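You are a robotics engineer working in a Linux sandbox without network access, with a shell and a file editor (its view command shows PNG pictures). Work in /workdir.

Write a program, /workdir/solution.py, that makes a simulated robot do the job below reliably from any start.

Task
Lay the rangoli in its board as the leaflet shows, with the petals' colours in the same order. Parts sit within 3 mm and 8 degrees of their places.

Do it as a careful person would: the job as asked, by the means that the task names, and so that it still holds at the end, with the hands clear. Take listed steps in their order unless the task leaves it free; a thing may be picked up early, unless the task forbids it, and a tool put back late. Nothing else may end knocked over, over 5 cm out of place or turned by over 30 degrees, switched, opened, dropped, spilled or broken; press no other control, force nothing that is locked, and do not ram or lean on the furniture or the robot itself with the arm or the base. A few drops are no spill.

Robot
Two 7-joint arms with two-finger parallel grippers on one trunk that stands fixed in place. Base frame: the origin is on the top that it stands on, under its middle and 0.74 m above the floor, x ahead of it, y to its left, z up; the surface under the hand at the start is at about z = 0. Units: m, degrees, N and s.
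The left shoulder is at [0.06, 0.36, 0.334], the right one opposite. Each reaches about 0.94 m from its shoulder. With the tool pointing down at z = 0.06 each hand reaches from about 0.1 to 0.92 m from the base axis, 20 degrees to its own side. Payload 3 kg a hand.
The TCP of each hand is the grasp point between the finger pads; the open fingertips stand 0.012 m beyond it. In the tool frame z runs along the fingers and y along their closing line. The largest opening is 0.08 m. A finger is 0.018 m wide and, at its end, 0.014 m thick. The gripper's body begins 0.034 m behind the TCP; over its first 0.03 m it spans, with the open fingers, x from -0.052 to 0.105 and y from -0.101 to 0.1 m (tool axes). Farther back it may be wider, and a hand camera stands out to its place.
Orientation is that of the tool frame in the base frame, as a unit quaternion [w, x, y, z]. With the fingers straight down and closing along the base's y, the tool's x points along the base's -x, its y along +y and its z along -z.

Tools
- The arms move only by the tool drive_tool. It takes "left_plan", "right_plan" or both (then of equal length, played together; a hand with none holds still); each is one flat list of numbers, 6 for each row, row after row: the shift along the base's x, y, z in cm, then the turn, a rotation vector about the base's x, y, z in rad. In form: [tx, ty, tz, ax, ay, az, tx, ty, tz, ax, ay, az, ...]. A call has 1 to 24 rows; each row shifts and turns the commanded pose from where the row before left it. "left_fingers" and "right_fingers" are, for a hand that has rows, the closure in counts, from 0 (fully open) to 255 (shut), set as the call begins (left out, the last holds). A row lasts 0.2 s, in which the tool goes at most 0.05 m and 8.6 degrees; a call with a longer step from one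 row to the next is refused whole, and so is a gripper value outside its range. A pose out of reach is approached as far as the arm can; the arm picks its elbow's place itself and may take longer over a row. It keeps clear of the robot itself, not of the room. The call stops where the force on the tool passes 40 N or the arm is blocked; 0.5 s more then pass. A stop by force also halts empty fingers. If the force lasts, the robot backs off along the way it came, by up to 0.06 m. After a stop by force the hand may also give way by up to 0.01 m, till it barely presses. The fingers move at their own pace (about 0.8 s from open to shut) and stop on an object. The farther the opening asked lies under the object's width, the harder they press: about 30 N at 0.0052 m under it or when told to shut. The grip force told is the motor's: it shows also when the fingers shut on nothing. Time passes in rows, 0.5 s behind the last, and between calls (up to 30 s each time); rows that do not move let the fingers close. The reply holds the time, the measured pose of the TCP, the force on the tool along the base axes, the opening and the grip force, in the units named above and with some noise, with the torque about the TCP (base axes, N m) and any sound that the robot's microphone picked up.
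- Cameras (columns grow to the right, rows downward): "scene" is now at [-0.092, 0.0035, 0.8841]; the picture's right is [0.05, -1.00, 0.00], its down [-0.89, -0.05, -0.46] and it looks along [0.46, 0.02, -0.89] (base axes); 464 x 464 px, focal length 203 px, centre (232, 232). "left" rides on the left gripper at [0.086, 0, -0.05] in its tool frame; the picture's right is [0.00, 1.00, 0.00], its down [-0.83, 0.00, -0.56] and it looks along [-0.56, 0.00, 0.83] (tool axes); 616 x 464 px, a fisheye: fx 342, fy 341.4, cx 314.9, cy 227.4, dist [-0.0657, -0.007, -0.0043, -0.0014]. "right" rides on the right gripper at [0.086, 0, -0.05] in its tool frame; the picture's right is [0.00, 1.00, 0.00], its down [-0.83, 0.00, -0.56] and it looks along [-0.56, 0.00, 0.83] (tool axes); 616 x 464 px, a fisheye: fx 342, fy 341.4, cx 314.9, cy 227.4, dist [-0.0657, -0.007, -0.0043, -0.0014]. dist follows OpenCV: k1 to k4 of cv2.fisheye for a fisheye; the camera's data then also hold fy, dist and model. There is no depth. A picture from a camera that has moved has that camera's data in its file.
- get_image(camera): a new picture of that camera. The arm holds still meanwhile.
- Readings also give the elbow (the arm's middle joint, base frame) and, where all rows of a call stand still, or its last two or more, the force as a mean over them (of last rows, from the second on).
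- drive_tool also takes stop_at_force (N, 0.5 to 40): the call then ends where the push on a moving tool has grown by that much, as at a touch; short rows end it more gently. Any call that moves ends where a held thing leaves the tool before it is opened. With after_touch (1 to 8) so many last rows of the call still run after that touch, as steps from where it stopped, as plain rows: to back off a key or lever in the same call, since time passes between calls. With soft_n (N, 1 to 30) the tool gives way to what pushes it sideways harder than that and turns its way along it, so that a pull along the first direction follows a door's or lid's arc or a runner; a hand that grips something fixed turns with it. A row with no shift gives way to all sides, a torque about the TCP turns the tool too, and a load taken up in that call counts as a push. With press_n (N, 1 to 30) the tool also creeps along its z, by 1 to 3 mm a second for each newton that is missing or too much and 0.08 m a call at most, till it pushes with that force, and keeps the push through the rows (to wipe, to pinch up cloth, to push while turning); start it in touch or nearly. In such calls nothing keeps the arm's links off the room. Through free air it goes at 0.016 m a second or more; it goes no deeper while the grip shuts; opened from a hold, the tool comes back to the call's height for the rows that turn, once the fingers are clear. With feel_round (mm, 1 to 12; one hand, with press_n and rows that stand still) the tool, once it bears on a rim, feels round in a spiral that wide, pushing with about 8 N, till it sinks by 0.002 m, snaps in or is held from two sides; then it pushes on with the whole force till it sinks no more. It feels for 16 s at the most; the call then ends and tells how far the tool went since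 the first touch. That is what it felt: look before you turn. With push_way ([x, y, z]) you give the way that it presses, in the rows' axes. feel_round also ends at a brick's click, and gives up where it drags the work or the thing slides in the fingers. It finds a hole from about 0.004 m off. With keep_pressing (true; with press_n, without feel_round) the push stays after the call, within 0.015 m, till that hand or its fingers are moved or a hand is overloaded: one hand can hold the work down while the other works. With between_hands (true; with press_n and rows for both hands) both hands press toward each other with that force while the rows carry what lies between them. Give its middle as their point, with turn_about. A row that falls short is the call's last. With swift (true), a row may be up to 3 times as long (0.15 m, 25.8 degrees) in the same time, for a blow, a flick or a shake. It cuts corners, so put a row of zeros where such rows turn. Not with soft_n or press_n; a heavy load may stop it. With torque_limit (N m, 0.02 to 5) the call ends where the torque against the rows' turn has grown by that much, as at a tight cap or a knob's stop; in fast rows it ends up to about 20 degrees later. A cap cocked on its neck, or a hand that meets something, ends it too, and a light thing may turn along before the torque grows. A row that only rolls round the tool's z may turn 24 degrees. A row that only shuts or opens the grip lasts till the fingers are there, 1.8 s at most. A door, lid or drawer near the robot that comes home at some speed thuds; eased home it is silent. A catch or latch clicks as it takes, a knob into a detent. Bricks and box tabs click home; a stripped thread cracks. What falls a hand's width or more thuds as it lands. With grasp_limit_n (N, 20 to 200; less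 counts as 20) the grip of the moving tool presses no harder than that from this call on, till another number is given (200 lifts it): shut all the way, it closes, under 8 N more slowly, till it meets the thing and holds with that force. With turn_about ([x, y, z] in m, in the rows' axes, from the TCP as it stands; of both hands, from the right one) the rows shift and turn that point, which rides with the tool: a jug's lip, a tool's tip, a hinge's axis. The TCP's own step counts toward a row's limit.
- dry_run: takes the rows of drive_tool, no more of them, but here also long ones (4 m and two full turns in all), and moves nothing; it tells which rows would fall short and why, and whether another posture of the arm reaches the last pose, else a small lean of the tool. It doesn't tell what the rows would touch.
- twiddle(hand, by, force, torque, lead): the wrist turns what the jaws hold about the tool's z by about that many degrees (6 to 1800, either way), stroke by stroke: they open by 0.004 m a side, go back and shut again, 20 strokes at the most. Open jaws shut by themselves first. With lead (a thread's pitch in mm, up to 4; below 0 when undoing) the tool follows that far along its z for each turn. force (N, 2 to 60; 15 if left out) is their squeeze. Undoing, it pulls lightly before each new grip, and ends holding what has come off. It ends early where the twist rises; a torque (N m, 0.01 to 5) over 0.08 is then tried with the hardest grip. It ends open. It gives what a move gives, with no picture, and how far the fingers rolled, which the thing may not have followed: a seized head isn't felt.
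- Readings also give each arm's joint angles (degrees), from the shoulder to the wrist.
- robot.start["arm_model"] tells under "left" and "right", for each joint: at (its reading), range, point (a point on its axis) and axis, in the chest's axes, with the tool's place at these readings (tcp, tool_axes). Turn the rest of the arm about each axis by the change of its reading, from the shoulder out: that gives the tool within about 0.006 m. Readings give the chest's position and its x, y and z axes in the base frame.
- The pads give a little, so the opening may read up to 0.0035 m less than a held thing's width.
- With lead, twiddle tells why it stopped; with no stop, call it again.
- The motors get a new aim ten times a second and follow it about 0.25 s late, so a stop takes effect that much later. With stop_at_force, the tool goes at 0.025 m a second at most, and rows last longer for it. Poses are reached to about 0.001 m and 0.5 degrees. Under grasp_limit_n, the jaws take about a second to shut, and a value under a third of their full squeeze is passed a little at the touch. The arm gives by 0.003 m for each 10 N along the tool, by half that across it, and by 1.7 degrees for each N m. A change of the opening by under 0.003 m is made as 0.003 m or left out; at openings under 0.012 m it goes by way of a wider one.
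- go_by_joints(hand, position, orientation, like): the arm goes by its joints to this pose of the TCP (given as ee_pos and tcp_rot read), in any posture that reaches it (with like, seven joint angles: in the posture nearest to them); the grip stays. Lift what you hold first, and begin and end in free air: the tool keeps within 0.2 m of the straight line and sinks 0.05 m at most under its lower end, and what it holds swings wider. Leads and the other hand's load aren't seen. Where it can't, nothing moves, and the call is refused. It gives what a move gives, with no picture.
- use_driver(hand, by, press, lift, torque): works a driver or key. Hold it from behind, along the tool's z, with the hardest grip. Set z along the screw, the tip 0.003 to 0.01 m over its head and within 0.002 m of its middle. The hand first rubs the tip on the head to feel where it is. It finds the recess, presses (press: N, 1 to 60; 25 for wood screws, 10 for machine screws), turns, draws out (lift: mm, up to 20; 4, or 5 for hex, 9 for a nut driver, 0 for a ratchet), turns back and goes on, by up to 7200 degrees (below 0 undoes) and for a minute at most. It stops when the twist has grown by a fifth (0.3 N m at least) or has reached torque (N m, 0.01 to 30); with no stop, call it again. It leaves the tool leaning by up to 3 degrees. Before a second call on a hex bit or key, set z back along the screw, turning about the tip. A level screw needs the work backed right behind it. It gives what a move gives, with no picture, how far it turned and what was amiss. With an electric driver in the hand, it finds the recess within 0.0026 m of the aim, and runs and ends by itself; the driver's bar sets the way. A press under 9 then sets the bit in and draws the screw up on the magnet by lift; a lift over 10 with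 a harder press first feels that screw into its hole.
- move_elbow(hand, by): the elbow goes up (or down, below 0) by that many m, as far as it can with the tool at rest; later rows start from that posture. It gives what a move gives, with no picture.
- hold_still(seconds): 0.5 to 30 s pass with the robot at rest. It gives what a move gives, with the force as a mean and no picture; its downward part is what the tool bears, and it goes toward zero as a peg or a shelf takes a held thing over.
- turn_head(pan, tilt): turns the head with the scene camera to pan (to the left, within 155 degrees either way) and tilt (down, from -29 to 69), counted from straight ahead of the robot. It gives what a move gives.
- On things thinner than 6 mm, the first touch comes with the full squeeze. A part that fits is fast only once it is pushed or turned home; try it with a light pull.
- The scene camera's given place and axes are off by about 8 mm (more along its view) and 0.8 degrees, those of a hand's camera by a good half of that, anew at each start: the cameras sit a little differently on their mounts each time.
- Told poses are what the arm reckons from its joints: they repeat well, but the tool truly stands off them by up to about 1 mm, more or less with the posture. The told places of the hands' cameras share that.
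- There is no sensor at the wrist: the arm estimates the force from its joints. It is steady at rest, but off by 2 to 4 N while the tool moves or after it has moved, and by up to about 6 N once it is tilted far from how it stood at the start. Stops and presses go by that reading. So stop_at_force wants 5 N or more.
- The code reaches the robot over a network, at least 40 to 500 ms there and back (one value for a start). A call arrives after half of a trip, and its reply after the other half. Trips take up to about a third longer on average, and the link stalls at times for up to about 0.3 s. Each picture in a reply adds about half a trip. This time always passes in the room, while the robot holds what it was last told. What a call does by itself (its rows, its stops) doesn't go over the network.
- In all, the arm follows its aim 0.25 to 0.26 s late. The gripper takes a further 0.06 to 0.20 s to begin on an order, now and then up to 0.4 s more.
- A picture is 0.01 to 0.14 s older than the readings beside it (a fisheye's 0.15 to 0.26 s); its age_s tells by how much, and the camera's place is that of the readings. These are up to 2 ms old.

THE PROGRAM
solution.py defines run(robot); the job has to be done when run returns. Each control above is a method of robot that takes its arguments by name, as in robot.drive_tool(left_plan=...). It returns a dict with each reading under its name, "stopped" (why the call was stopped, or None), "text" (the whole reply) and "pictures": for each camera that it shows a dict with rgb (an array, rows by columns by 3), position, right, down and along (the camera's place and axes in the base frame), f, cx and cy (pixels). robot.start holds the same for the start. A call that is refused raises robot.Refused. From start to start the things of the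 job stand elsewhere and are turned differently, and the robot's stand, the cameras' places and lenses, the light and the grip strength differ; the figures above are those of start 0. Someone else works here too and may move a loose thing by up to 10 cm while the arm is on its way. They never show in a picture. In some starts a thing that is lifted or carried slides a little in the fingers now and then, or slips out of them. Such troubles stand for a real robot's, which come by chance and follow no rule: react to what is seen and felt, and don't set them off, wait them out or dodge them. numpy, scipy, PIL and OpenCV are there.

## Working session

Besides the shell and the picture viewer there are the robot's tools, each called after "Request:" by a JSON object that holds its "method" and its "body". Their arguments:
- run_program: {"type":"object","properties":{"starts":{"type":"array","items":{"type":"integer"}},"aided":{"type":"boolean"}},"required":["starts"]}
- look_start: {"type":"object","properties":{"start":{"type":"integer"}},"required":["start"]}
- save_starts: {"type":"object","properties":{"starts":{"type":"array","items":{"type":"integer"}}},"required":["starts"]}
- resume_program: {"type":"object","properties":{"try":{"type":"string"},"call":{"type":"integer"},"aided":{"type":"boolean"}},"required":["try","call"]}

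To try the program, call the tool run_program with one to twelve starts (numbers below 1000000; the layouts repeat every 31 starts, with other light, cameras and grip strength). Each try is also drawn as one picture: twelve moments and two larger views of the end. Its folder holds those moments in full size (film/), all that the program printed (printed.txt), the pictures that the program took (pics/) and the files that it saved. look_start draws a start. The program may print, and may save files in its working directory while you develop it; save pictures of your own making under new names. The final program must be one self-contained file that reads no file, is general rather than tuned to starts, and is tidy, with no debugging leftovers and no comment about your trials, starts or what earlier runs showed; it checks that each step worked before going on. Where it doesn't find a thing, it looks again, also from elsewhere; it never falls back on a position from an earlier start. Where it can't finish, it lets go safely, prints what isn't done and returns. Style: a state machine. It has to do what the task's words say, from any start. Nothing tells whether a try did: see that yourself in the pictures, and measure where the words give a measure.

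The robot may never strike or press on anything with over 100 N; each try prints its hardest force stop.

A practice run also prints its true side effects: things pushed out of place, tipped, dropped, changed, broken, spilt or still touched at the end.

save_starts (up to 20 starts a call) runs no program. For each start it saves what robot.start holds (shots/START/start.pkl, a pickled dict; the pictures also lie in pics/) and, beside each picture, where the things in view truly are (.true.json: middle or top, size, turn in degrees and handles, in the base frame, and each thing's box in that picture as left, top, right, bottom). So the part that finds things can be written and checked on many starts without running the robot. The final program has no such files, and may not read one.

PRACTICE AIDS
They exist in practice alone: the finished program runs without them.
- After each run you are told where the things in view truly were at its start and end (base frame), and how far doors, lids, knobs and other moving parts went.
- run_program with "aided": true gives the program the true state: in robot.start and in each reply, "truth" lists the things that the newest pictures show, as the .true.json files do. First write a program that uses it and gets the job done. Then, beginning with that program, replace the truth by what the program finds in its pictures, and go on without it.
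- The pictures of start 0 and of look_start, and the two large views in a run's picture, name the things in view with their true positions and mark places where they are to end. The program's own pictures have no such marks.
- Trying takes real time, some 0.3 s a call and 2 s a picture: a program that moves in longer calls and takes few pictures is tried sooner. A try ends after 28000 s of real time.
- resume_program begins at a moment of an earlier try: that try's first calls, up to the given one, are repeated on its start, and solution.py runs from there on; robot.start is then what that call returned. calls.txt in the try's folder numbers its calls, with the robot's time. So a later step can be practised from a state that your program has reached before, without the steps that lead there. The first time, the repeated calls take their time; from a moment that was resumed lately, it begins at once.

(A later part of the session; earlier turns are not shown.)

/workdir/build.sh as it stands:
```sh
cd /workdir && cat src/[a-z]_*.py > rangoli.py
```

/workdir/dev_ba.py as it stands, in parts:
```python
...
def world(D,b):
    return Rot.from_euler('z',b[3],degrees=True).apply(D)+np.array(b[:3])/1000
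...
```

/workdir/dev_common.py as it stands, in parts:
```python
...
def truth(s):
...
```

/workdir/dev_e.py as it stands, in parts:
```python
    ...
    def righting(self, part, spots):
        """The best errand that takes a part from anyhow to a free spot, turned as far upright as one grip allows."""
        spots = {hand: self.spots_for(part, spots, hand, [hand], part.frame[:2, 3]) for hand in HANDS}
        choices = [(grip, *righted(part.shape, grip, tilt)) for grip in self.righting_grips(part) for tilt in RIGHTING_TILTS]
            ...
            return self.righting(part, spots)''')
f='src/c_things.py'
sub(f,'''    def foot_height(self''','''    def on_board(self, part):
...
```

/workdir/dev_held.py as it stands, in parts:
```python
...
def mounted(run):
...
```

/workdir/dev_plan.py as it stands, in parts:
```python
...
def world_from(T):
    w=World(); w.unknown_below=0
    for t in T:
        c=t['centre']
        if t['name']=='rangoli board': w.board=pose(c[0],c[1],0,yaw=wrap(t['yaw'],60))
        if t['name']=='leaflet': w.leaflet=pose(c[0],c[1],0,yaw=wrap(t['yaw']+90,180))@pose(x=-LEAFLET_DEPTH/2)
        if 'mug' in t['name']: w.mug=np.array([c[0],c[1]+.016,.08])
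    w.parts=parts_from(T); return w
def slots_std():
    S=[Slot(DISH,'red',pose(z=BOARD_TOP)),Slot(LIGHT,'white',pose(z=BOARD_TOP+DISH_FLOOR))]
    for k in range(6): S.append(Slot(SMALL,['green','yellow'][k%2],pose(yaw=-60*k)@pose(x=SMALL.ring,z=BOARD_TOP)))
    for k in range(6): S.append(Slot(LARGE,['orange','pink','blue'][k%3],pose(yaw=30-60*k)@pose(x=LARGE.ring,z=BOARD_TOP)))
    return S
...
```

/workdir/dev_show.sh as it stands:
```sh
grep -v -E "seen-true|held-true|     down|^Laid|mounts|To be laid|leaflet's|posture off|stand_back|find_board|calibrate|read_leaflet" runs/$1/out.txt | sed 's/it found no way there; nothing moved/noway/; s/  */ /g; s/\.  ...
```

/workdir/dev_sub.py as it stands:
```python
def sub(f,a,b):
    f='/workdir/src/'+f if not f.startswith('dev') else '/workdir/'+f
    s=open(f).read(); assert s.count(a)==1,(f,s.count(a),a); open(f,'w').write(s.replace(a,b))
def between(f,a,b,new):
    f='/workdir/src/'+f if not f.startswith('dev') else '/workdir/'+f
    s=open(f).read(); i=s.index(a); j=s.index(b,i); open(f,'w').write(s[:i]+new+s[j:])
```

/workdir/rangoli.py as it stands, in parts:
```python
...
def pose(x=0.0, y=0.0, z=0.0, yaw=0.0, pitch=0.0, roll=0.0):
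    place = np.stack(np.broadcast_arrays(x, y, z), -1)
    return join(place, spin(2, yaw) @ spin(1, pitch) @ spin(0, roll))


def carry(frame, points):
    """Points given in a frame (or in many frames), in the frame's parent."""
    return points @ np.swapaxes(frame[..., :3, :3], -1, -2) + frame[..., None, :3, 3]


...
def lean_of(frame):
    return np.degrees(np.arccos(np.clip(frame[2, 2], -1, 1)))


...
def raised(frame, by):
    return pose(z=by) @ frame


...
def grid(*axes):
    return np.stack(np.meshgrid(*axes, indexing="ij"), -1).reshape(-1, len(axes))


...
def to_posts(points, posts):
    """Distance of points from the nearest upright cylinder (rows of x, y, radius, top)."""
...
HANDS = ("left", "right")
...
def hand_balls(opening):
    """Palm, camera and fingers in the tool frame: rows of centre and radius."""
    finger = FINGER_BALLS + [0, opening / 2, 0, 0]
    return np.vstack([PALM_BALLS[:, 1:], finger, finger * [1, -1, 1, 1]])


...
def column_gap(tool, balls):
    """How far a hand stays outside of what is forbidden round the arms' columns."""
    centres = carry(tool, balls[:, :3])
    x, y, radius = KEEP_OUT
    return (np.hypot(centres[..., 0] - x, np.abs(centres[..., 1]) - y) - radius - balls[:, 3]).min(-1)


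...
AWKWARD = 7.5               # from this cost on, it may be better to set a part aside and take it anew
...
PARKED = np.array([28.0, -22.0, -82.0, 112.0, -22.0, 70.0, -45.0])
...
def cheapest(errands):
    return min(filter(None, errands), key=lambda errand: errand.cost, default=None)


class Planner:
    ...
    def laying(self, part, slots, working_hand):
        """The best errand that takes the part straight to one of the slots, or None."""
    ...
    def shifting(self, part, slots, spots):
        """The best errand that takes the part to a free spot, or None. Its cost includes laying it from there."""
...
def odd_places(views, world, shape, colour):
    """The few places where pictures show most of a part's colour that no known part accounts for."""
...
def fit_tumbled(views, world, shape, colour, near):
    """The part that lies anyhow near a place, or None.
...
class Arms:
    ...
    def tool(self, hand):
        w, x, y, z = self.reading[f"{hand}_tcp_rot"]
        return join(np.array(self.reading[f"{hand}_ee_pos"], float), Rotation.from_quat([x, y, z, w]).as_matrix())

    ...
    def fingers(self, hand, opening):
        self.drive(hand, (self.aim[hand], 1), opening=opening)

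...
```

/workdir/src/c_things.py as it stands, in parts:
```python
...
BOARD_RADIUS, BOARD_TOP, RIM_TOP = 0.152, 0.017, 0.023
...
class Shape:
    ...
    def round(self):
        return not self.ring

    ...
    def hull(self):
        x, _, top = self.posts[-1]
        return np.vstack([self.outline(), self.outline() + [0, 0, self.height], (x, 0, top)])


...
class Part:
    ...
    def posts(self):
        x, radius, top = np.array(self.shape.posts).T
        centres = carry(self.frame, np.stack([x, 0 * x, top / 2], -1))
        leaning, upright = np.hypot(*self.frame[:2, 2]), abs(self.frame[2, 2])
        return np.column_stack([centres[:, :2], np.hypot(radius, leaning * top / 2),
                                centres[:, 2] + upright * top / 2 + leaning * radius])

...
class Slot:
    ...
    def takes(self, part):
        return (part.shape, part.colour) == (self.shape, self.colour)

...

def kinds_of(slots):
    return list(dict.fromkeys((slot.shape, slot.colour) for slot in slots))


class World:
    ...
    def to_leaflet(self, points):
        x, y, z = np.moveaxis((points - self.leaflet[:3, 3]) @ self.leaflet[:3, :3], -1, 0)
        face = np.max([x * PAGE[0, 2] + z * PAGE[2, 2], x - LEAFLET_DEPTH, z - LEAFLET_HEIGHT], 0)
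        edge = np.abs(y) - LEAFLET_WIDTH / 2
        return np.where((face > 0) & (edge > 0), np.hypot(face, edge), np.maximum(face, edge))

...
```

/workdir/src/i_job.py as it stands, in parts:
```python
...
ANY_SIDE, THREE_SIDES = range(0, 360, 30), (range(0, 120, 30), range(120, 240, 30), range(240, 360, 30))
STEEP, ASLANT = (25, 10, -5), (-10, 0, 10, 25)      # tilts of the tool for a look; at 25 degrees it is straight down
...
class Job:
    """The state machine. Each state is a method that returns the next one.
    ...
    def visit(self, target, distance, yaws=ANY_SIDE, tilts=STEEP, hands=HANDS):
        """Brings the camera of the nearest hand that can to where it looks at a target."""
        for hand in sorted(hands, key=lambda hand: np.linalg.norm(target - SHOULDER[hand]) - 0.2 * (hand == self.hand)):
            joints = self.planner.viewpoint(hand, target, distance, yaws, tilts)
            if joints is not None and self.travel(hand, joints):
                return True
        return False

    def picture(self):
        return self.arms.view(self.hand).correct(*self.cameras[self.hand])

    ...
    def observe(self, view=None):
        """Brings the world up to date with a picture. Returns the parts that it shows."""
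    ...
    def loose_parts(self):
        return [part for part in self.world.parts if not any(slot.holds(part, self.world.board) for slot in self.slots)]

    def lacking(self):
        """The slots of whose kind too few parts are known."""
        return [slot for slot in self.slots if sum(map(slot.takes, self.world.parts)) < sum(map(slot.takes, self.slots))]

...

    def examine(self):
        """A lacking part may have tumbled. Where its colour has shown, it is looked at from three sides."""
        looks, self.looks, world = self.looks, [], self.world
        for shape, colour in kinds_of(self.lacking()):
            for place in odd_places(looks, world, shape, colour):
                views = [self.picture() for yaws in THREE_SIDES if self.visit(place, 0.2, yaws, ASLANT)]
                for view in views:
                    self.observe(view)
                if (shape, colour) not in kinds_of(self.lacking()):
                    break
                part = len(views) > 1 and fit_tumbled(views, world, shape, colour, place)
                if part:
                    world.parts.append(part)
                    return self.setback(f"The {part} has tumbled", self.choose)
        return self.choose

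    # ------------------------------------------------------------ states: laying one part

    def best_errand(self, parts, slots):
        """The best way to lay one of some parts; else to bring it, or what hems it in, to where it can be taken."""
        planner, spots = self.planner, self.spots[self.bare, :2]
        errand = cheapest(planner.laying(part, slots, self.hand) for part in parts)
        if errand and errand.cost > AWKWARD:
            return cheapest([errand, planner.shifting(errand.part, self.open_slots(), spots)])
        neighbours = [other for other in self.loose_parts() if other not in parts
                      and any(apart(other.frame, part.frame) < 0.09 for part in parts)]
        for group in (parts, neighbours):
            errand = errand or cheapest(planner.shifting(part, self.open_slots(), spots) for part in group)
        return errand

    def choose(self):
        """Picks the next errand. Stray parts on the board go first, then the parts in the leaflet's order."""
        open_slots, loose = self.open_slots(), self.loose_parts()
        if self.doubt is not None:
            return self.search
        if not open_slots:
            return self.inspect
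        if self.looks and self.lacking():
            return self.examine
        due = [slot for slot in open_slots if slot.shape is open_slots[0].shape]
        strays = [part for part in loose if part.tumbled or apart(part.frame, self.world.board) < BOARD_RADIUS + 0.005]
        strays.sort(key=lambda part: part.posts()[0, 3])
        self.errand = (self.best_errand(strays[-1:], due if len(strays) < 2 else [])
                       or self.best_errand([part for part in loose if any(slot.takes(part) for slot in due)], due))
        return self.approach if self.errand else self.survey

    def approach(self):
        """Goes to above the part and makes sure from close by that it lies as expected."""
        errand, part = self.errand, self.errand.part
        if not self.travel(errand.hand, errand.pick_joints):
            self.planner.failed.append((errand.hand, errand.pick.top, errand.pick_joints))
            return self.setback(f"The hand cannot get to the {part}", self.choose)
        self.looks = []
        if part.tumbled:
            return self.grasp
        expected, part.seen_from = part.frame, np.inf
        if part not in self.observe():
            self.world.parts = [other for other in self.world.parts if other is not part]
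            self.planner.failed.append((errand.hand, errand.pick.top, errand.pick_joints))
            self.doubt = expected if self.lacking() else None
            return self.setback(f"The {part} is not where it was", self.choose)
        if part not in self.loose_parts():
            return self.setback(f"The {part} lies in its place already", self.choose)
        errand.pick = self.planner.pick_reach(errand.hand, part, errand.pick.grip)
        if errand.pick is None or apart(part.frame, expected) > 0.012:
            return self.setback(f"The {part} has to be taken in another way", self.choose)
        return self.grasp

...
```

```bash
cd /workdir; sed -i "s#'src/#'#" dev_e.py; cat >> dev_e.py <<'E'
f='i_job.py'
between(f,'    def examine(self):','    # ------------------------------------------------------------ states: laying','''    def examine(self):
        """A lacking part may have tumbled. Where its colour has shown, it is looked at from three sides."""
        looks, self.looks, world = self.looks, [], self.world
        for shape, colour in kinds_of(self.lacking()):
            for place in odd_places(looks, world, shape, colour):
                if (shape, colour) not in kinds_of(self.lacking()):
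                    break
                views = [self.picture() for yaws in THREE_SIDES if self.visit(place, 0.2, yaws, ASLANT)]
                for view in views:
                    self.observe(view)
                if len(views) > 1 and (shape, colour) in kinds_of(self.lacking()):
                    part = fit_tumbled(views, world, shape, colour, place)
                    if part:
                        print(f"The {part} has tumbled")
                        world.parts.append(part)
        return self.choose

''')
between(f,'    def best_errand(self','    def approach(self','''    def best_errand(self, parts, slots):
        """The best way to lay one of some parts; else to bring it, or what hems it in, to where it can be taken."""
        planner, spots = self.planner, self.spots[self.bare, :2]
        errand = cheapest(planner.laying(part, slots, self.hand) for part in parts)
        if errand and errand.cost > AWKWARD:
            return cheapest([errand, planner.shifting(errand.part, self.open_slots(), spots)])
        loose = self.loose_parts()
        near = [other for other in self.world.parts if other not in parts and any(hems_in(other, part) for part in parts)]
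        laid = [other for other in near if other not in loose and not other.shape.round]
        for group in (parts, [other for other in near if other in loose], laid):
            errand = errand or cheapest(planner.shifting(part, self.open_slots(), spots) for part in group)
        return errand

    def choose(self):
        """Picks the next errand. Stray parts go first, the topmost of them; then the parts in the leaflet's order."""
        open_slots, loose = self.open_slots(), self.loose_parts()
        if self.doubt is not None:
            return self.search
        if not open_slots:
            return self.inspect
        if self.looks and self.lacking():
            return self.examine
        due = [slot for slot in open_slots if slot.shape is open_slots[0].shape]
        strays = [part for part in loose if part.tumbled or self.world.on_board(part)]
        tasks = [([part], due if len(strays) < 2 else []) for part in sorted(strays, key=lambda part: -part.posts()[0, 3])]
        tasks.append(([part for part in loose if part not in strays and any(slot.takes(part) for slot in due)], due))
        self.errand = next(filter(None, (self.best_errand(*task) for task in tasks)), None)
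        return self.approach if self.errand else self.survey

''')
sub(f,'''        expected, part.seen_from = part.frame, np.inf
''','''        expected, was_loose, part.seen_from = part.frame, part in self.loose_parts(), np.inf
''')
sub(f,'        if part not in self.loose_parts():\n','        if was_loose and part not in self.loose_parts():\n')
sub('c_things.py','def kinds_of(slots):','''def hems_in(other, part):
    """Whether a part stands so near another that it may be in the way of the fingers."""
    first, second = other.posts()[:, None], part.posts()
    return (np.linalg.norm((first - second)[..., :2], axis=-1) - first[..., 2] - second[:, 2]).min() < 0.03


def kinds_of(slots):''')
E
python3 dev_e.py; sh build.sh
cat > dev_t4.py <<'E'
"""righting planner on synthetic tumbles on a part-laid board"""
from dev_plan import *
import collections
rng=np.random.default_rng(int(sys.argv[1])); res=collections.Counter()
for k in range(int(sys.argv[2])):
    s=int(rng.integers(0,31)); w=world_from(truth(s)); S=slots_std(); n=int(rng.integers(0,14))
    order=S[:2]+list(rng.permutation(S[2:8]))+list(rng.permutation(S[8:]))
    w.parts=[Part(q.shape,q.colour,w.board@q.on_board,0) for q in order[:n]]; q=order[n]
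    for _ in range(200):
        kind=rng.choice(['side','side','flip','up','lean'])
        roll={'side':90,'flip':180,'up':0,'lean':rng.uniform(20,160)}[kind]
        r=.175*rng.random()**.5; a=rng.uniform(0,6.28)
        f=pose(w.board[0,3]+r*np.cos(a),w.board[1,3]+r*np.sin(a),0,rng.uniform(0,360),0 if kind in('up','flip') else rng.normal(0,8),roll*rng.choice([-1,1]))@pose(z=-q.shape.height/2)
        H=carry(f,q.shape.hull()); base=(BOARD_TOP+rng.choice([0,.003,.006])*(kind!='up')) if r<.15 else 0
        f=raised(f,base-H[:,2].min()); H=carry(f,q.shape.hull())
        if to_posts(H,[p for o in w.parts for p in o.posts()]+[(*w.board[:2,3],BOARD_RADIUS,BOARD_TOP-.001)]).min()>-.001 and w.to_leaflet(H).min()>0: break
    p=Part(q.shape,q.colour,f,tumbled=kind!='up'); w.parts.append(p)
    J={h:PARKED.copy() for h in HANDS}; Pl=Planner(w,lambda h:J[h],lambda h,T:column_gap(T,hand_balls(.04))>.006)
    spots=grid(np.arange(.1,.66,.02),np.arange(-.7,.7,.02)); spots=spots[np.linalg.norm(spots-w.board[:2,3],axis=1)<.38]
    t0=time.time(); moved=0
    while True:
        E=Pl.righting(p,spots)
        if E: break
        N=cheapest(Pl.righting(o,spots) for o in w.parts if o is not p and not o.shape.round and hems_in(o,p))
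        if not N: break
        w.parts.remove(N.part); moved+=1
    tl=lambda T:round(np.degrees(np.arcsin(T[2,0])))
    res[(bool(E),moved)]+=1
    if moved or not E or E.pick.grip.cost>4.5 or time.time()-t0>8: print(k,s,n,q.shape.name,kind,round(lean_of(f)),'r %.3f'%r,'moved',moved,'%.1fs'%(time.time()-t0),E and f"w{E.pick.grip.width*1000:.0f}/{E.pick.opening*1000:.0f} z{E.pick.tool[2,3]*1000:.0f} tilt {tl(E.pick.tool)}>{tl(E.goal@E.pick.grip.on_part)} lean {lean_of(E.goal):.0f} cost {E.pick.grip.cost:.1f} {E.cost:.1f}",flush=True)
print(res)
E
(OMP_NUM_THREADS=1 python3 dev_t4.py 1 40 > /tmp/o1 2>&1 & OMP_NUM_THREADS=1 python3 dev_t4.py 2 40 > /tmp/o2 2>&1; wait); cat /tmp/o1 /tmp/o2
```

```text
4 10 13 large petal flip 180 r 0.148 moved 0 3.7s w67/80 z39 tilt 55>-28 lean 97 cost 4.7 18.8
14 5 5 small petal flip 180 r 0.174 moved 0 4.5s w42/60 z32 tilt 45>-28 lean 107 cost 6.5 23.0
32 2 12 large petal lean 70 r 0.099 moved 0 4.4s w60/78 z53 tilt -15>45 lean 10 cost 5.9 9.9
Counter({(True, 0): 40})
6 11 7 small petal lean 105 r 0.172 moved 0 0.4s None
12 22 11 large petal lean 151 r 0.174 moved 0 3.9s w60/78 z26 tilt -15>55 lean 81 cost 5.7 19.9
20 12 12 large petal flip 180 r 0.112 moved 0 3.9s w67/80 z49 tilt 55>-28 lean 97 cost 7.4 20.8
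22 21 6 small petal lean 104 r 0.048 moved 2 18.2s w25/43 z38 tilt 0>0 lean 104 cost 2.4 16.0
24 21 9 large petal side 90 r 0.168 moved 0 3.8s w67/80 z30 tilt -15>55 lean 20 cost 4.7 9.1
26 19 9 large petal side 90 r 0.170 moved 0 3.7s w67/80 z31 tilt 45>-28 lean 17 cost 4.8 8.4
34 1 13 large petal flip 180 r 0.130 moved 0 4.8s w67/80 z55 tilt 55>-28 lean 97 cost 6.2 20.2
Counter({(True, 0): 38, (False, 0): 1, (True, 2): 1})
```

```bash
cd /workdir; cat > dev_e.py <<'E'
from dev_sub import *
f='i_job.py'
between(f,'        loose = self.loose_parts()\n        near =','            errand = errand or cheapest','''        loose = self.loose_parts()
        gaps = {other: gap_between(other, parts) + 0.025 * (other not in loose) for other in self.world.parts
                if other not in parts and (other in loose or not other.shape.round)}
        for group in (parts, *([other] for other in sorted(gaps, key=gaps.get) if gaps[other] < 0.055)):
''')
between('c_things.py','def hems_in(','def kinds_of','''def gap_between(part, others):
    """How much room there is between a part and the nearest of some others, as seen from above."""
    posts = part.posts()
    return (to_posts(posts[:, :3] * [1, 1, -1], [post for other in others for post in other.posts()]) - posts[:, 2]).min()


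''')
sub('dev_t4.py','hems_in(o,p)','gap_between(o,[p])<.03')
E
python3 dev_e.py; sh build.sh
cat > dev_t5.py <<'E'
"""the job's own choice of errands on the true layouts"""
from dev_plan import *
for s in map(int,sys.argv[1:]):
    w=world_from(truth(s)); j=Job.__new__(Job); j.world=w; j.slots=slots_std(); j.hand='right'; j.doubt=None; j.looks=[]
    w.mug=w.mug if w.mug is not None else np.array([.68,w.board[1,3]+.53,.08]); J={h:PARKED.copy() for h in HANDS}
    j.planner=Planner(w,lambda h:J[h],lambda h,T:column_gap(T,hand_balls(.04))>.006)
    sp=grid(np.arange(.1,.66,.02),np.arange(-.7,.7,.02),[0]); j.spots=sp[np.linalg.norm(sp-w.board[:3,3],axis=1)<.38]; j.bare=np.ones(len(j.spots),bool)
    t0=time.time(); log=''
    for n in range(30):
        st=j.choose()
        if st!=j.approach: break
        e=j.errand; due=j.open_slots()[0].shape; j.hand=e.hand; e.part.frame=e.goal
        log+='.' if e.slot else 's' if e.part.shape is due else 'N'
    print(s,st.__name__,log,'%.0fs'%(time.time()-t0),flush=True)
E
(OMP_NUM_THREADS=1 python3 dev_t5.py $(seq 0 15) > /tmp/o1 2>&1 & OMP_NUM_THREADS=1 python3 dev_t5.py $(seq 16 30) > /tmp/o2 2>&1; wait); cat /tmp/o1 /tmp/o2
```

```text
Still running in the background as job /tmp/bash_jobs.1000/9eed79e1e9d3 (pid 7921).
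```

```bash
cat /tmp/o1 /tmp/o2
```

```text
0 inspect .............. 20s
1 survey .s.....s.s....s.s. 55s
2 inspect .......s....... 21s
3 inspect .......s......s. 30s
4 inspect .s.....s.s....... 37s
5 inspect .............. 26s
6 survey ....... 7s
7 survey ....... 9s
8 survey .....s.s. 16s
9 inspect ......s.s......s. 55s
10 inspect .......s....... 23s
11 inspect .......s.....s.s. 42s
12 inspect ......s.s......s. 42s
13 inspect .s......s......s. 56s
14 survey .....s.s. 26s
15 inspect .......s......s. 23s
16 inspect .s............. 58s
17 inspect ......s.s......s. 59s
18 inspect .s....s.s.s.....s.s. 72s
19 inspect .............s. 21s
20 inspect ............s.s. 25s
21 survey ...... 7s
22 survey ............s. 25s
23 inspect .s......s......s. 103s
24 survey ....... 10s
25 inspect ..........s.s.s.s. 53s
26 survey ....... 12s
27 survey . 1s
28 inspect ............s.s. 73s
29 inspect .......s....... 19s
```

```bash
cd /workdir; python3 -c "
from dev_plan import *
print([(s,len(world_from(truth(s)).parts)) for s in (1,6,7,8,14,21,22,24,26,27,0,2)])"; tail -2 /tmp/o2
```

```text
[(1, 13), (6, 13), (7, 13), (8, 13), (14, 13), (21, 12), (22, 13), (24, 13), (26, 13), (27, 13), (0, 14), (2, 14)]
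29 inspect .......s....... 19s
30 inspect ......s.s......s. 49s
```

Request:
{"method": "run_program", "body": {"starts": [0,2,3,7,5,8,12,20], "aided": true}}

```text
start 0: the program ran to its end; ended at 1293 s after 588 calls; force stops 0; side effects: none; picture: runs/024_start0/film.png
truly, at the start (base frame, m): rangoli board middle [0.365, -0.065, 0.012], turned -95.0 degrees; small yellow petal middle [0.438, -0.357, 0.01], turned -117.0 degrees; small green petal middle [0.156, -0.155, 0.01], turned -101.0 degrees; small yellow petal middle [0.432, -0.264, 0.01], turned 160.0 degrees; small green petal middle [0.337, -0.263, 0.01], turned 175.0 degrees; small yellow petal middle [0.617, -0.347, 0.01], turned -23.0 degrees; small green petal middle [0.36, -0.323, 0.01], turned 167.0 degrees; large pink petal middle [0.198, 0.229, 0.01], turned -11.0 degrees; large orange petal middle [0.602, 0.323, 0.01], turned -125.0 degrees; large blue petal middle [0.337, 0.205, 0.01], turned -101.0 degrees; large pink petal middle [0.29, 0.356, 0.01], turned 23.0 degrees; large orange petal middle [0.487, 0.345, 0.01], turned -119.0 degrees; large blue petal middle [0.465, 0.236, 0.01], turned -86.0 degrees; lamp dish middle [0.344, -0.405, 0.01], turned -164.0 degrees; tea light middle [0.511, -0.306, 0.017], turned -152.0 degrees; leaflet middle [0.659, 0.032, 0.133], turned -89.0 degrees
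truly, at the end (base frame, m): rangoli board middle [0.364, -0.065, 0.012], turned -95.0 degrees; small yellow petal middle [0.359, -0.125, 0.027], turned -95.0 degrees; small green petal middle [0.31, -0.091, 0.027], turned -156.0 degrees; small yellow petal middle [0.315, -0.032, 0.027], turned 144.0 degrees; small green petal middle [0.37, -0.006, 0.027], turned 85.0 degrees; small yellow petal middle [0.418, -0.04, 0.027], turned 26.0 degrees; small green petal middle [0.412, -0.099, 0.027], turned -35.0 degrees; large pink petal middle [0.409, -0.161, 0.027], turned -65.0 degrees; large orange petal middle [0.258, -0.056, 0.027], turned 175.0 degrees; large blue petal middle [0.425, 0.021, 0.027], turned 55.0 degrees; large pink petal middle [0.32, 0.03, 0.027], turned 115.0 degrees; large orange petal middle [0.47, -0.075, 0.027], turned -4.0 degrees; large blue petal middle [0.304, -0.151, 0.027], turned -125.0 degrees; lamp dish middle [0.364, -0.065, 0.027], turned 21.0 degrees; tea light middle [0.365, -0.065, 0.048], turned -113.0 degrees; blue mould cover middle [0.285, -1.07, 0.011], turned -90.0 degrees
The rangoli is laid
clock 1292.6 calls 589 setbacks 18 1162s

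start 2: the program ran to its end; ended at 996 s after 534 calls; force stops 0; side effects: none; picture: runs/024_start2/film.png
truly, at the start (base frame, m): rangoli board middle [0.364, -0.071, 0.012], turned -85.0 degrees; small yellow petal middle [0.589, -0.382, 0.01], turned -85.0 degrees; small green petal middle [0.337, -0.342, 0.01], turned 163.0 degrees; small yellow petal middle [0.42, -0.282, 0.01], turned 7.0 degrees; small green petal middle [0.335, -0.402, 0.01], turned 163.0 degrees; small yellow petal middle [0.245, -0.422, 0.01], turned 100.0 degrees; small green petal middle [0.5, -0.341, 0.01], turned 3.0 degrees; large pink petal middle [0.368, 0.259, 0.01], turned -156.0 degrees; large orange petal middle [0.143, 0.193, 0.01], turned -40.0 degrees; large blue petal middle [0.468, 0.182, 0.01], turned -167.0 degrees; large pink petal middle [0.446, 0.42, 0.01], turned 120.0 degrees; large orange petal middle [0.476, 0.285, 0.01], turned 59.0 degrees; large blue petal middle [0.256, 0.321, 0.01], turned 161.0 degrees; lamp dish middle [0.327, -0.481, 0.01], turned -155.0 degrees; tea light middle [0.501, -0.441, 0.017], turned 18.0 degrees; leaflet middle [0.676, -0.107, 0.133], turned -90.0 degrees
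truly, at the end (base frame, m): rangoli board middle [0.364, -0.071, 0.012], turned -85.0 degrees; small yellow petal middle [0.413, -0.036, 0.027], turned 36.0 degrees; small green petal middle [0.359, -0.012, 0.027], turned 95.0 degrees; small yellow petal middle [0.31, -0.045, 0.027], turned 156.0 degrees; small green petal middle [0.315, -0.104, 0.027], turned -144.0 degrees; small yellow petal middle [0.369, -0.13, 0.027], turned -85.0 degrees; small green petal middle [0.418, -0.096, 0.027], turned -23.0 degrees; large pink petal middle [0.424, -0.156, 0.027], turned -55.0 degrees; large orange petal middle [0.259, -0.081, 0.027], turned -175.0 degrees; large blue petal middle [0.408, 0.025, 0.027], turned 65.0 degrees; large pink petal middle [0.303, 0.016, 0.027], turned 125.0 degrees; large orange petal middle [0.469, -0.061, 0.027], turned 5.0 degrees; large blue petal middle [0.32, -0.167, 0.027], turned -115.0 degrees; lamp dish middle [0.364, -0.071, 0.027], turned -89.0 degrees; tea light middle [0.364, -0.071, 0.048], turned 68.0 degrees; blue mould cover middle [0.285, -1.07, 0.011], turned -90.0 degrees
The rangoli is laid
clock 996.4 calls 535 setbacks 13 964s

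start 3: the program ran to its end; ended at 1110 s after 595 calls; force stops 0; side effects: none; picture: runs/024_start3/film.png
truly, at the start (base frame, m): rangoli board middle [0.362, -0.149, 0.012], turned 90.0 degrees; small yellow petal middle [0.218, -0.356, 0.01], turned 153.0 degrees; small green petal middle [0.318, -0.593, 0.01], turned -11.0 degrees; small yellow petal middle [0.323, -0.419, 0.01], turned 167.0 degrees; small green petal middle [0.434, -0.551, 0.01], turned 127.0 degrees; small yellow petal middle [0.407, -0.457, 0.01], turned -100.0 degrees; small green petal middle [0.245, -0.488, 0.01], turned 175.0 degrees; large pink petal middle [0.528, 0.174, 0.01], turned -125.0 degrees; large orange petal middle [0.143, 0.146, 0.01], turned -80.0 degrees; large blue petal middle [0.244, 0.338, 0.01], turned -21.0 degrees; large pink petal middle [0.501, 0.076, 0.01], turned 127.0 degrees; large orange petal middle [0.396, 0.323, 0.01], turned 30.0 degrees; large blue petal middle [0.289, 0.062, 0.01], turned 33.0 degrees; lamp dish middle [0.472, -0.387, 0.01], turned 98.0 degrees; tea light middle [0.497, -0.514, 0.017], turned -164.0 degrees; leaflet middle [0.642, -0.193, 0.133], turned -90.0 degrees
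truly, at the end (base frame, m): rangoli board middle [0.362, -0.149, 0.012], turned 90.0 degrees; small yellow petal middle [0.414, -0.12, 0.027], turned 30.0 degrees; small green petal middle [0.363, -0.09, 0.027], turned 90.0 degrees; small yellow petal middle [0.362, -0.209, 0.027], turned -90.0 degrees; small green petal middle [0.414, -0.178, 0.027], turned -30.0 degrees; small yellow petal middle [0.311, -0.119, 0.027], turned 150.0 degrees; small green petal middle [0.311, -0.179, 0.027], turned -150.0 degrees; large pink petal middle [0.414, -0.241, 0.027], turned -60.0 degrees; large orange petal middle [0.467, -0.15, 0.027], turned 0.0 degrees; large blue petal middle [0.309, -0.24, 0.027], turned -120.0 degrees; large pink petal middle [0.31, -0.057, 0.027], turned 120.0 degrees; large orange petal middle [0.257, -0.149, 0.027], turned 180.0 degrees; large blue petal middle [0.415, -0.058, 0.027], turned 60.0 degrees; lamp dish middle [0.362, -0.149, 0.027], turned 141.0 degrees; tea light middle [0.363, -0.149, 0.048], turned 108.0 degrees
The rangoli is laid
clock 1109.5 calls 596 setbacks 15 1003s

start 7: the program ran to its end; ended at 893 s after 511 calls; force stops 0; side effects: none; picture: runs/024_start7/film.png
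truly, at the start (base frame, m): rangoli board middle [0.403, -0.16, 0.012], turned -89.0 degrees; small green petal middle [0.466, -0.443, 0.01], turned -150.0 degrees; small yellow petal middle [0.275, -0.588, 0.01], turned -7.0 degrees; small green petal middle [0.399, -0.449, 0.01], turned -147.0 degrees; small yellow petal middle [0.233, -0.369, 0.01], turned 22.0 degrees; small green petal middle [0.636, -0.43, 0.01], turned 31.0 degrees; large pink petal middle [0.293, 0.167, 0.01], turned -179.0 degrees; large orange petal middle [0.405, 0.066, 0.01], turned -159.0 degrees; large blue petal middle [0.071, 0.116, 0.01], turned -169.0 degrees; large pink petal middle [0.11, 0.04, 0.01], turned 0.0 degrees; large orange petal middle [0.404, 0.162, 0.01], turned 179.0 degrees; large blue petal middle [0.225, 0.333, 0.01], turned -136.0 degrees; lamp dish middle [0.287, -0.48, 0.01], turned 142.0 degrees; tea light middle [0.412, -0.38, 0.017], turned 46.0 degrees; leaflet middle [0.685, -0.139, 0.133], turned -90.0 degrees; notebook middle [0.66, -0.69, 0.007], turned -107.0 degrees
truly, at the end (base frame, m): rangoli board middle [0.402, -0.16, 0.012], turned -89.0 degrees; small yellow petal middle [0.402, -0.22, 0.027], turned -89.0 degrees; small green petal middle [0.454, -0.189, 0.027], turned -29.0 degrees; small yellow petal middle [0.453, -0.13, 0.027], turned 30.0 degrees; small green petal middle [0.351, -0.19, 0.027], turned -149.0 degrees; small yellow petal middle [0.351, -0.131, 0.027], turned 150.0 degrees; small green petal middle [0.401, -0.101, 0.027], turned 89.0 degrees; large pink petal middle [0.349, -0.07, 0.027], turned 121.0 degrees; large orange petal middle [0.297, -0.161, 0.027], turned -180.0 degrees; large blue petal middle [0.35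, -0.252, 0.027], turned -119.0 degrees; large pink petal middle [0.456, -0.251, 0.027], turned -59.0 degrees; large orange petal middle [0.508, -0.159, 0.027], turned 1.0 degrees; large blue petal middle [0.454, -0.068, 0.027], turned 61.0 degrees; lamp dish middle [0.402, -0.16, 0.027], turned 62.0 degrees; tea light middle [0.402, -0.161, 0.048], turned 86.0 degrees
The rangoli is laid
clock 893.4 calls 512 setbacks 12 839s

start 5: the program ran to its end; ended at 911 s after 481 calls; force stops 0; side effects: none; picture: runs/024_start5/film.png
truly, at the start (base frame, m): rangoli board middle [0.365, -0.25, 0.012], turned -90.0 degrees; small yellow petal middle [0.376, -0.68, 0.01], turned -167.0 degrees; small green petal middle [0.399, -0.479, 0.01], turned 97.0 degrees; small yellow petal middle [0.366, -0.549, 0.01], turned -65.0 degrees; small green petal middle [0.116, -0.621, 0.01], turned 30.0 degrees; small yellow petal middle [0.302, -0.503, 0.01], turned 154.0 degrees; small green petal middle [0.191, -0.623, 0.01], turned -3.0 degrees; large pink petal middle [0.294, 0.11, 0.01], turned 171.0 degrees; large orange petal middle [0.273, -0.032, 0.01], turned 65.0 degrees; large blue petal middle [0.154, 0.025, 0.01], turned -139.0 degrees; large pink petal middle [0.576, 0.078, 0.01], turned -96.0 degrees; large orange petal middle [0.439, 0.134, 0.01], turned 153.0 degrees; large blue petal middle [0.369, -0.004, 0.01], turned -43.0 degrees; lamp dish middle [0.446, -0.607, 0.01], turned -68.0 degrees; tea light middle [0.613, -0.49, 0.017], turned 147.0 degrees; leaflet middle [0.681, -0.204, 0.133], turned -88.0 degrees
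truly, at the end (base frame, m): rangoli board middle [0.365, -0.25, 0.012], turned -90.0 degrees; small yellow petal middle [0.417, -0.22, 0.027], turned 29.0 degrees; small green petal middle [0.365, -0.191, 0.027], turned 90.0 degrees; small yellow petal middle [0.365, -0.31, 0.027], turned -90.0 degrees; small green petal middle [0.417, -0.28, 0.027], turned -30.0 degrees; small yellow petal middle [0.314, -0.221, 0.027], turned 150.0 degrees; small green petal middle [0.314, -0.28, 0.027], turned -150.0 degrees; large pink petal middle [0.418, -0.341, 0.027], turned -60.0 degrees; large orange petal middle [0.471, -0.25, 0.027], turned 0.0 degrees; large blue petal middle [0.312, -0.341, 0.027], turned -120.0 degrees; large pink petal middle [0.313, -0.159, 0.027], turned 120.0 degrees; large orange petal middle [0.26, -0.25, 0.027], turned 179.0 degrees; large blue petal middle [0.418, -0.159, 0.027], turned 60.0 degrees; lamp dish middle [0.366, -0.25, 0.027], turned -35.0 degrees; tea light middle [0.366, -0.25, 0.048], turned 139.0 degrees
The rangoli is laid
clock 911.4 calls 482 setbacks 10 844s

start 8: the program ran to its end; ended at 1054 s after 585 calls; force stops 0; side effects: none; picture: runs/024_start8/film.png
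truly, at the start (base frame, m): rangoli board middle [0.231, -0.142, 0.012], turned 3.0 degrees; small yellow petal middle [0.45, -0.302, 0.01], turned -135.0 degrees; small yellow petal middle [0.392, -0.35, 0.01], turned 104.0 degrees; small green petal middle [0.225, -0.403, 0.01], turned -115.0 degrees; small yellow petal middle [0.277, -0.492, 0.01], turned -67.0 degrees; small green petal middle [0.517, -0.444, 0.01], turned 152.0 degrees; large pink petal middle [0.264, 0.243, 0.01], turned 120.0 degrees; large orange petal middle [0.128, 0.109, 0.01], turned 120.0 degrees; large blue petal middle [0.194, 0.265, 0.01], turned 91.0 degrees; large pink petal middle [0.425, 0.055, 0.01], turned 4.0 degrees; large orange petal middle [0.473, 0.139, 0.01], turned -84.0 degrees; large blue petal middle [0.277, 0.139, 0.01], turned -95.0 degrees; lamp dish middle [0.394, -0.575, 0.01], turned 80.0 degrees; tea light middle [0.288, -0.358, 0.017], turned -69.0 degrees; leaflet middle [0.633, -0.099, 0.133], turned -91.0 degrees; notebook middle [0.61, -0.64, 0.007], turned -107.0 degrees
truly, at the end (base frame, m): rangoli board middle [0.231, -0.142, 0.012], turned 3.0 degrees; small yellow petal middle [0.203, -0.194, 0.027], turned -118.0 degrees; small green petal middle [0.258, -0.089, 0.027], turned 62.0 degrees; small yellow petal middle [0.198, -0.092, 0.027], turned 122.0 degrees; small green petal middle [0.171, -0.144, 0.027], turned -178.0 degrees; small yellow petal middle [0.29, -0.139, 0.027], turned 3.0 degrees; small green petal middle [0.263, -0.192, 0.027], turned -58.0 degrees; large pink petal middle [0.226, -0.037, 0.027], turned 93.0 degrees; large orange petal middle [0.137, -0.093, 0.027], turned 153.0 degrees; large blue petal middle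 [0.142, -0.198, 0.027], turned -147.0 degrees; large pink petal middle [0.235, -0.247, 0.027], turned -88.0 degrees; large orange petal middle [0.324, -0.191, 0.027], turned -27.0 degrees; large blue petal middle [0.319, -0.084, 0.027], turned 33.0 degrees; lamp dish middle [0.23, -0.142, 0.027], turned 124.0 degrees; tea light middle [0.23, -0.141, 0.048], turned -7.0 degrees
The rangoli is laid
clock 1054.1 calls 586 setbacks 15 964s

start 12: the program ran to its end; ended at 928 s after 506 calls; force stops 0; side effects: none; picture: runs/024_start12/film.png
truly, at the start (base frame, m): rangoli board middle [0.343, 0.018, 0.012], turned -91.0 degrees; small yellow petal middle [0.282, -0.194, 0.01], turned -129.0 degrees; small green petal middle [0.11, -0.031, 0.01], turned -126.0 degrees; small yellow petal middle [0.122, -0.162, 0.01], turned 103.0 degrees; small green petal middle [0.174, -0.281, 0.01], turned -130.0 degrees; small yellow petal middle [0.548, -0.319, 0.01], turned 127.0 degrees; small green petal middle [0.277, -0.482, 0.01], turned 21.0 degrees; large pink petal middle [0.362, 0.459, 0.01], turned 151.0 degrees; large orange petal middle [0.098, 0.185, 0.01], turned -86.0 degrees; large blue petal middle [0.335, 0.351, 0.01], turned 151.0 degrees; large pink petal middle [0.214, 0.262, 0.01], turned -96.0 degrees; large orange petal middle [0.464, 0.367, 0.01], turned 61.0 degrees; large blue petal middle [0.379, 0.246, 0.01], turned -60.0 degrees; lamp dish middle [0.352, -0.353, 0.01], turned -170.0 degrees; tea light middle [0.37, -0.251, 0.017], turned 116.0 degrees; leaflet middle [0.622, 0.001, 0.133], turned -91.0 degrees
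truly, at the end (base frame, m): rangoli board middle [0.343, 0.018, 0.012], turned -91.0 degrees; small yellow petal middle [0.342, -0.042, 0.029], turned -91.0 degrees; small green petal middle [0.343, 0.077, 0.027], turned 89.0 degrees; small yellow petal middle [0.394, 0.047, 0.027], turned 29.0 degrees; small green petal middle [0.394, -0.012, 0.027], turned -31.0 degrees; small yellow petal middle [0.291, 0.049, 0.027], turned 150.0 degrees; small green petal middle [0.291, -0.01, 0.027], turned -151.0 degrees; large pink petal middle [0.291, 0.109, 0.027], turned 119.0 degrees; large orange petal middle [0.237, 0.019, 0.027], turned 179.0 degrees; large blue petal middle [0.289, -0.072, 0.027], turned -121.0 degrees; large pink petal middle [0.395, -0.075, 0.027], turned -61.0 degrees; large orange petal middle [0.448, 0.016, 0.027], turned -1.0 degrees; large blue petal middle [0.397, 0.109, 0.027], turned 59.0 degrees; lamp dish middle [0.342, 0.018, 0.027], turned -156.0 degrees; tea light middle [0.343, 0.018, 0.048], turned 124.0 degrees; yellow mould cover middle [0.32, -1.02, 0.011], turned -90.0 degrees
The rangoli is laid
clock 928.0 calls 507 setbacks 9 845s

start 20: the program ran to its end; ended at 1128 s after 558 calls; force stops 0; side effects: none; picture: runs/024_start20/film.png
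truly, at the start (base frame, m): rangoli board middle [0.365, -0.05, 0.012], turned -90.0 degrees; small yellow petal middle [0.481, -0.32, 0.01], turned -130.0 degrees; small green petal middle [0.089, -0.191, 0.01], turned -88.0 degrees; small yellow petal middle [0.434, -0.446, 0.01], turned 51.0 degrees; small green petal middle [0.33, -0.284, 0.01], turned 27.0 degrees; small yellow petal middle [0.182, -0.242, 0.01], turned -139.0 degrees; small green petal middle [0.154, -0.165, 0.01], turned -168.0 degrees; large pink petal middle [0.159, 0.245, 0.01], turned -70.0 degrees; large orange petal middle [0.254, 0.174, 0.01], turned 101.0 degrees; large blue petal middle [0.505, 0.407, 0.01], turned 87.0 degrees; large pink petal middle [0.562, 0.271, 0.01], turned 22.0 degrees; large orange petal middle [0.34, 0.201, 0.01], turned 83.0 degrees; large blue petal middle [0.37, 0.352, 0.01], turned 58.0 degrees; lamp dish middle [0.377, -0.372, 0.01], turned 14.0 degrees; tea light middle [0.545, -0.325, 0.017], turned -170.0 degrees; leaflet middle [0.657, -0.039, 0.133], turned -90.0 degrees
truly, at the end (base frame, m): rangoli board middle [0.365, -0.05, 0.012], turned -90.0 degrees; small yellow petal middle [0.365, -0.109, 0.027], turned -90.0 degrees; small green petal middle [0.365, 0.01, 0.027], turned 90.0 degrees; small yellow petal middle [0.417, -0.02, 0.027], turned 30.0 degrees; small green petal middle [0.417, -0.08, 0.027], turned -30.0 degrees; small yellow petal middle [0.313, -0.02, 0.027], turned 150.0 degrees; small green petal middle [0.314, -0.08, 0.027], turned -150.0 degrees; large pink petal middle [0.418, -0.142, 0.027], turned -60.0 degrees; large orange petal middle [0.471, -0.05, 0.027], turned 0.0 degrees; large blue petal middle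 [0.418, 0.042, 0.027], turned 60.0 degrees; large pink petal middle [0.312, 0.041, 0.027], turned 120.0 degrees; large orange petal middle [0.259, -0.051, 0.027], turned 179.0 degrees; large blue petal middle [0.312, -0.142, 0.027], turned -120.0 degrees; lamp dish middle [0.366, -0.05, 0.027], turned 36.0 degrees; tea light middle [0.365, -0.05, 0.048], turned -123.0 degrees; blue mould cover middle [0.285, -1.07, 0.011], turned -90.0 degrees
The rangoli is laid
clock 1127.5 calls 559 setbacks 12 969s
```

```bash
cd /workdir; sh dev_show.sh 024_start12 200; python3 - <<'E'
from dev_held import *
w,V=mounted('024_start12')
last=None
for v in V:
    for t in v.truth:
        if t['name']=='small yellow petal' and np.linalg.norm(np.array(t['centre'][:2])-[.342,-.042])<.01:
            r=(t['centre'],t.get('tilt'),t['yaw'],t['foot_top_z'])
            if r!=last: print(v.i,v.tag,r); last=r
E
```

```text
[25] 46s survey
 mug [0.626 0.534 0.081] bare 193 parts 14
[57] 131s red lamp dish [ 0.352 -0.354] left -> red lamp dish in the middle tilt 0 [69 61 -1 62 1 57 65.]
[72] 164s white tea light [ 0.371 -0.25 ] left -> white tea light in the middle tilt 0 [63 43 -0 94 0 42 65.]
[89] 193s yellow small petal [ 0.283 -0.193] left -> yellow small petal at -60 degrees tilt 0 [ 67 31 1 117 -1 32 -61.]
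[107] 229s yellow small petal [ 0.123 -0.163] left -> yellow small petal at 60 degrees tilt 0 [ 82 24 1 131 -1 25 6.]
DROP yellow small petal r=0.227
[120] 249s dropped
The yellow small petal has slipped out of the fingers
[121] 249s search
 TRUE [('small yellow petal', [0.342, -0.042, 0.029], 6), ('small yellow petal', [0.128, -0.167, 0.012], 129)] FIT []
[129] 264s examine
The yellow small petal has tumbled
 TRUE [('small yellow petal', [0.342, -0.042, 0.029], 6), ('small yellow petal', [0.128, -0.167, 0.012], 129)] FIT [('yellow small petal', [0.128, -0.167, 0.014], 125)]
[151] 295s yellow small petal [ 0.124 -0.16 ] left -> [ 0.165 -0.123] tilt 0 [ 82 25 0 130 -0 25 -156.] RIGHTING w43 z14 tilt2 45 lean 125>80
 width 0.0411
The yellow small petal has been set aside for a better grip
[165] 320s search
 TRUE [('small yellow petal', [0.342, -0.042, 0.029], 6), ('small yellow petal', [0.159, -0.113, 0.011], 90)] FIT []
[173] 341s examine
The yellow small petal has tumbled
 TRUE [('small yellow petal', [0.342, -0.042, 0.029], 6), ('small yellow petal', [0.159, -0.113, 0.011], 90)] FIT [('yellow small petal', [0.16, -0.113, 0.011], 88)]
[179] 360s yellow small petal [ 0.164 -0.122] left -> [ 0.165 -0.123] tilt 15 [ 90 20 -11 148 -6 -3 20.] RIGHTING w42 z15 tilt2 45 lean 88>28
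 width 0.0407
The yellow small petal has been set aside for a better grip
[195] 382s search
 TRUE [('small yellow petal', [0.342, -0.042, 0.029], 6)] FIT []
[199] 387s yellow small petal [ 0.167 -0.128] left -> yellow small petal at 60 degrees tilt 0 [ 79 21 -0 136 0 23 -63.]
[213] 406s yellow small petal [ 0.549 -0.319] right -> yellow small petal at 180 degrees tilt 0 [ 5 20 -1 138 1 22 -124.]
[232] 431s green small petal [ 0.276 -0.481] right -> green small petal at 0 degrees tilt 0 [ -6 14 -32 154 -153 -16 -82.]
 REFUSED go_by_joints right [ 0.498 -0.272 0.088] [ 21 14 -17 148 -76 4 -93.] noway
DROP green small petal r=0.225
[248] 454s dropped
The green small petal has slipped out of the fingers
[249] 454s search
 TRUE [('small yellow petal', [0.342, -0.042, 0.029], 6), ('small green petal', [0.334, -0.275, 0.011], 90)] FIT []
[257] 473s examine
The green small petal has tumbled
 TRUE [('small yellow petal', [0.342, -0.042, 0.029], 6), ('small green petal', [0.334, -0.275, 0.011], 90)] FIT [('green small petal', [0.335, -0.275, 0.011], 91)]
[263] 491s green small petal [ 0.345 -0.274] left -> [ 0.265 -0.183] tilt 15 [ 86 46 -20 96 -0 37 78.] RIGHTING w42 z15 tilt2 45 lean 91>31
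 width 0.0407
The green small petal has been set aside for a better grip
[280] 517s search
 TRUE [('small yellow petal', [0.342, -0.042, 0.029], 6)] FIT []
[285] 529s green small petal [ 0.267 -0.187] left -> green small petal at -120 degrees tilt 0 [ 69 30 0 119 -0 31 -102.]
[318] 570s green small petal [ 0.174 -0.281] left -> [ 0.285 -0.203] tilt 15 [ 58 39 19 111 2 24 -60.]
The green small petal has been set aside for a better grip
[332] 585s green small petal [ 0.285 -0.204] left -> green small petal at 0 degrees tilt 0 [ 67 32 1 115 -1 32 -18.]
[346] 609s green small petal [ 0.11 -0.03] right -> [0.285 0.237] tilt 15 [ 58 7 19 159 23 26 -150.]
The green small petal has been set aside for a better grip
[362] 634s green small petal [0.285 0.238] right -> green small petal at 120 degrees tilt 0 [ 68 37 1 107 -1 36 -67.]
[376] 659s blue large petal [0.379 0.246] right -> blue large petal at 90 degrees tilt 0 [ 62 44 1 93 -1 43 -56.]
[390] 682s orange large petal [0.464 0.367] left -> orange large petal at 30 degrees tilt 0 [ 1 11 -1 156 1 14 -120.]
The orange large petal is not where it was
[396] 693s orange large petal [0.389 0.4 ] left -> orange large petal at 30 degrees tilt 15 [ -2 4 -5 161 27 27 24.]
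[410] 718s blue large petal [0.335 0.352] right -> blue large petal at -90 degrees tilt 0 [ 68 58 1 67 -1 55 -82.]
[429] 745s orange large petal [0.098 0.186] right -> orange large petal at -150 degrees tilt 15 [ 83 26 4 135 5 5 -13.]
 STOPPED drive_tool stopped in row 11 (right hand): the force on the tool changed by as much as
[445] 770s pink large petal [0.361 0.46 ] left -> pink large petal at 150 degrees tilt 15 [ 5 5 -20 161 -20 27 -25.]
[466] 796s pink large petal [0.213 0.262] right -> [0.305 0.237] tilt 15 [ 66 37 9 113 1 16 -24.]
The pink large petal has been set aside for a better grip
[484] 817s pink large petal [0.305 0.237] right -> pink large petal at -30 degrees tilt 0 [ 69 39 -1 103 1 38 -18.]
[498] 834s inspect
[504] 843s finish
The rangoli is laid
clock 928.0 calls 507 setbacks 9 845s
97 align ([0.342, -0.044, 0.09], 0, -91.0, [0.08, 0.1])
103 check ([0.342, -0.042, 0.029], 6, -91.0, [0.017, 0.041])
```

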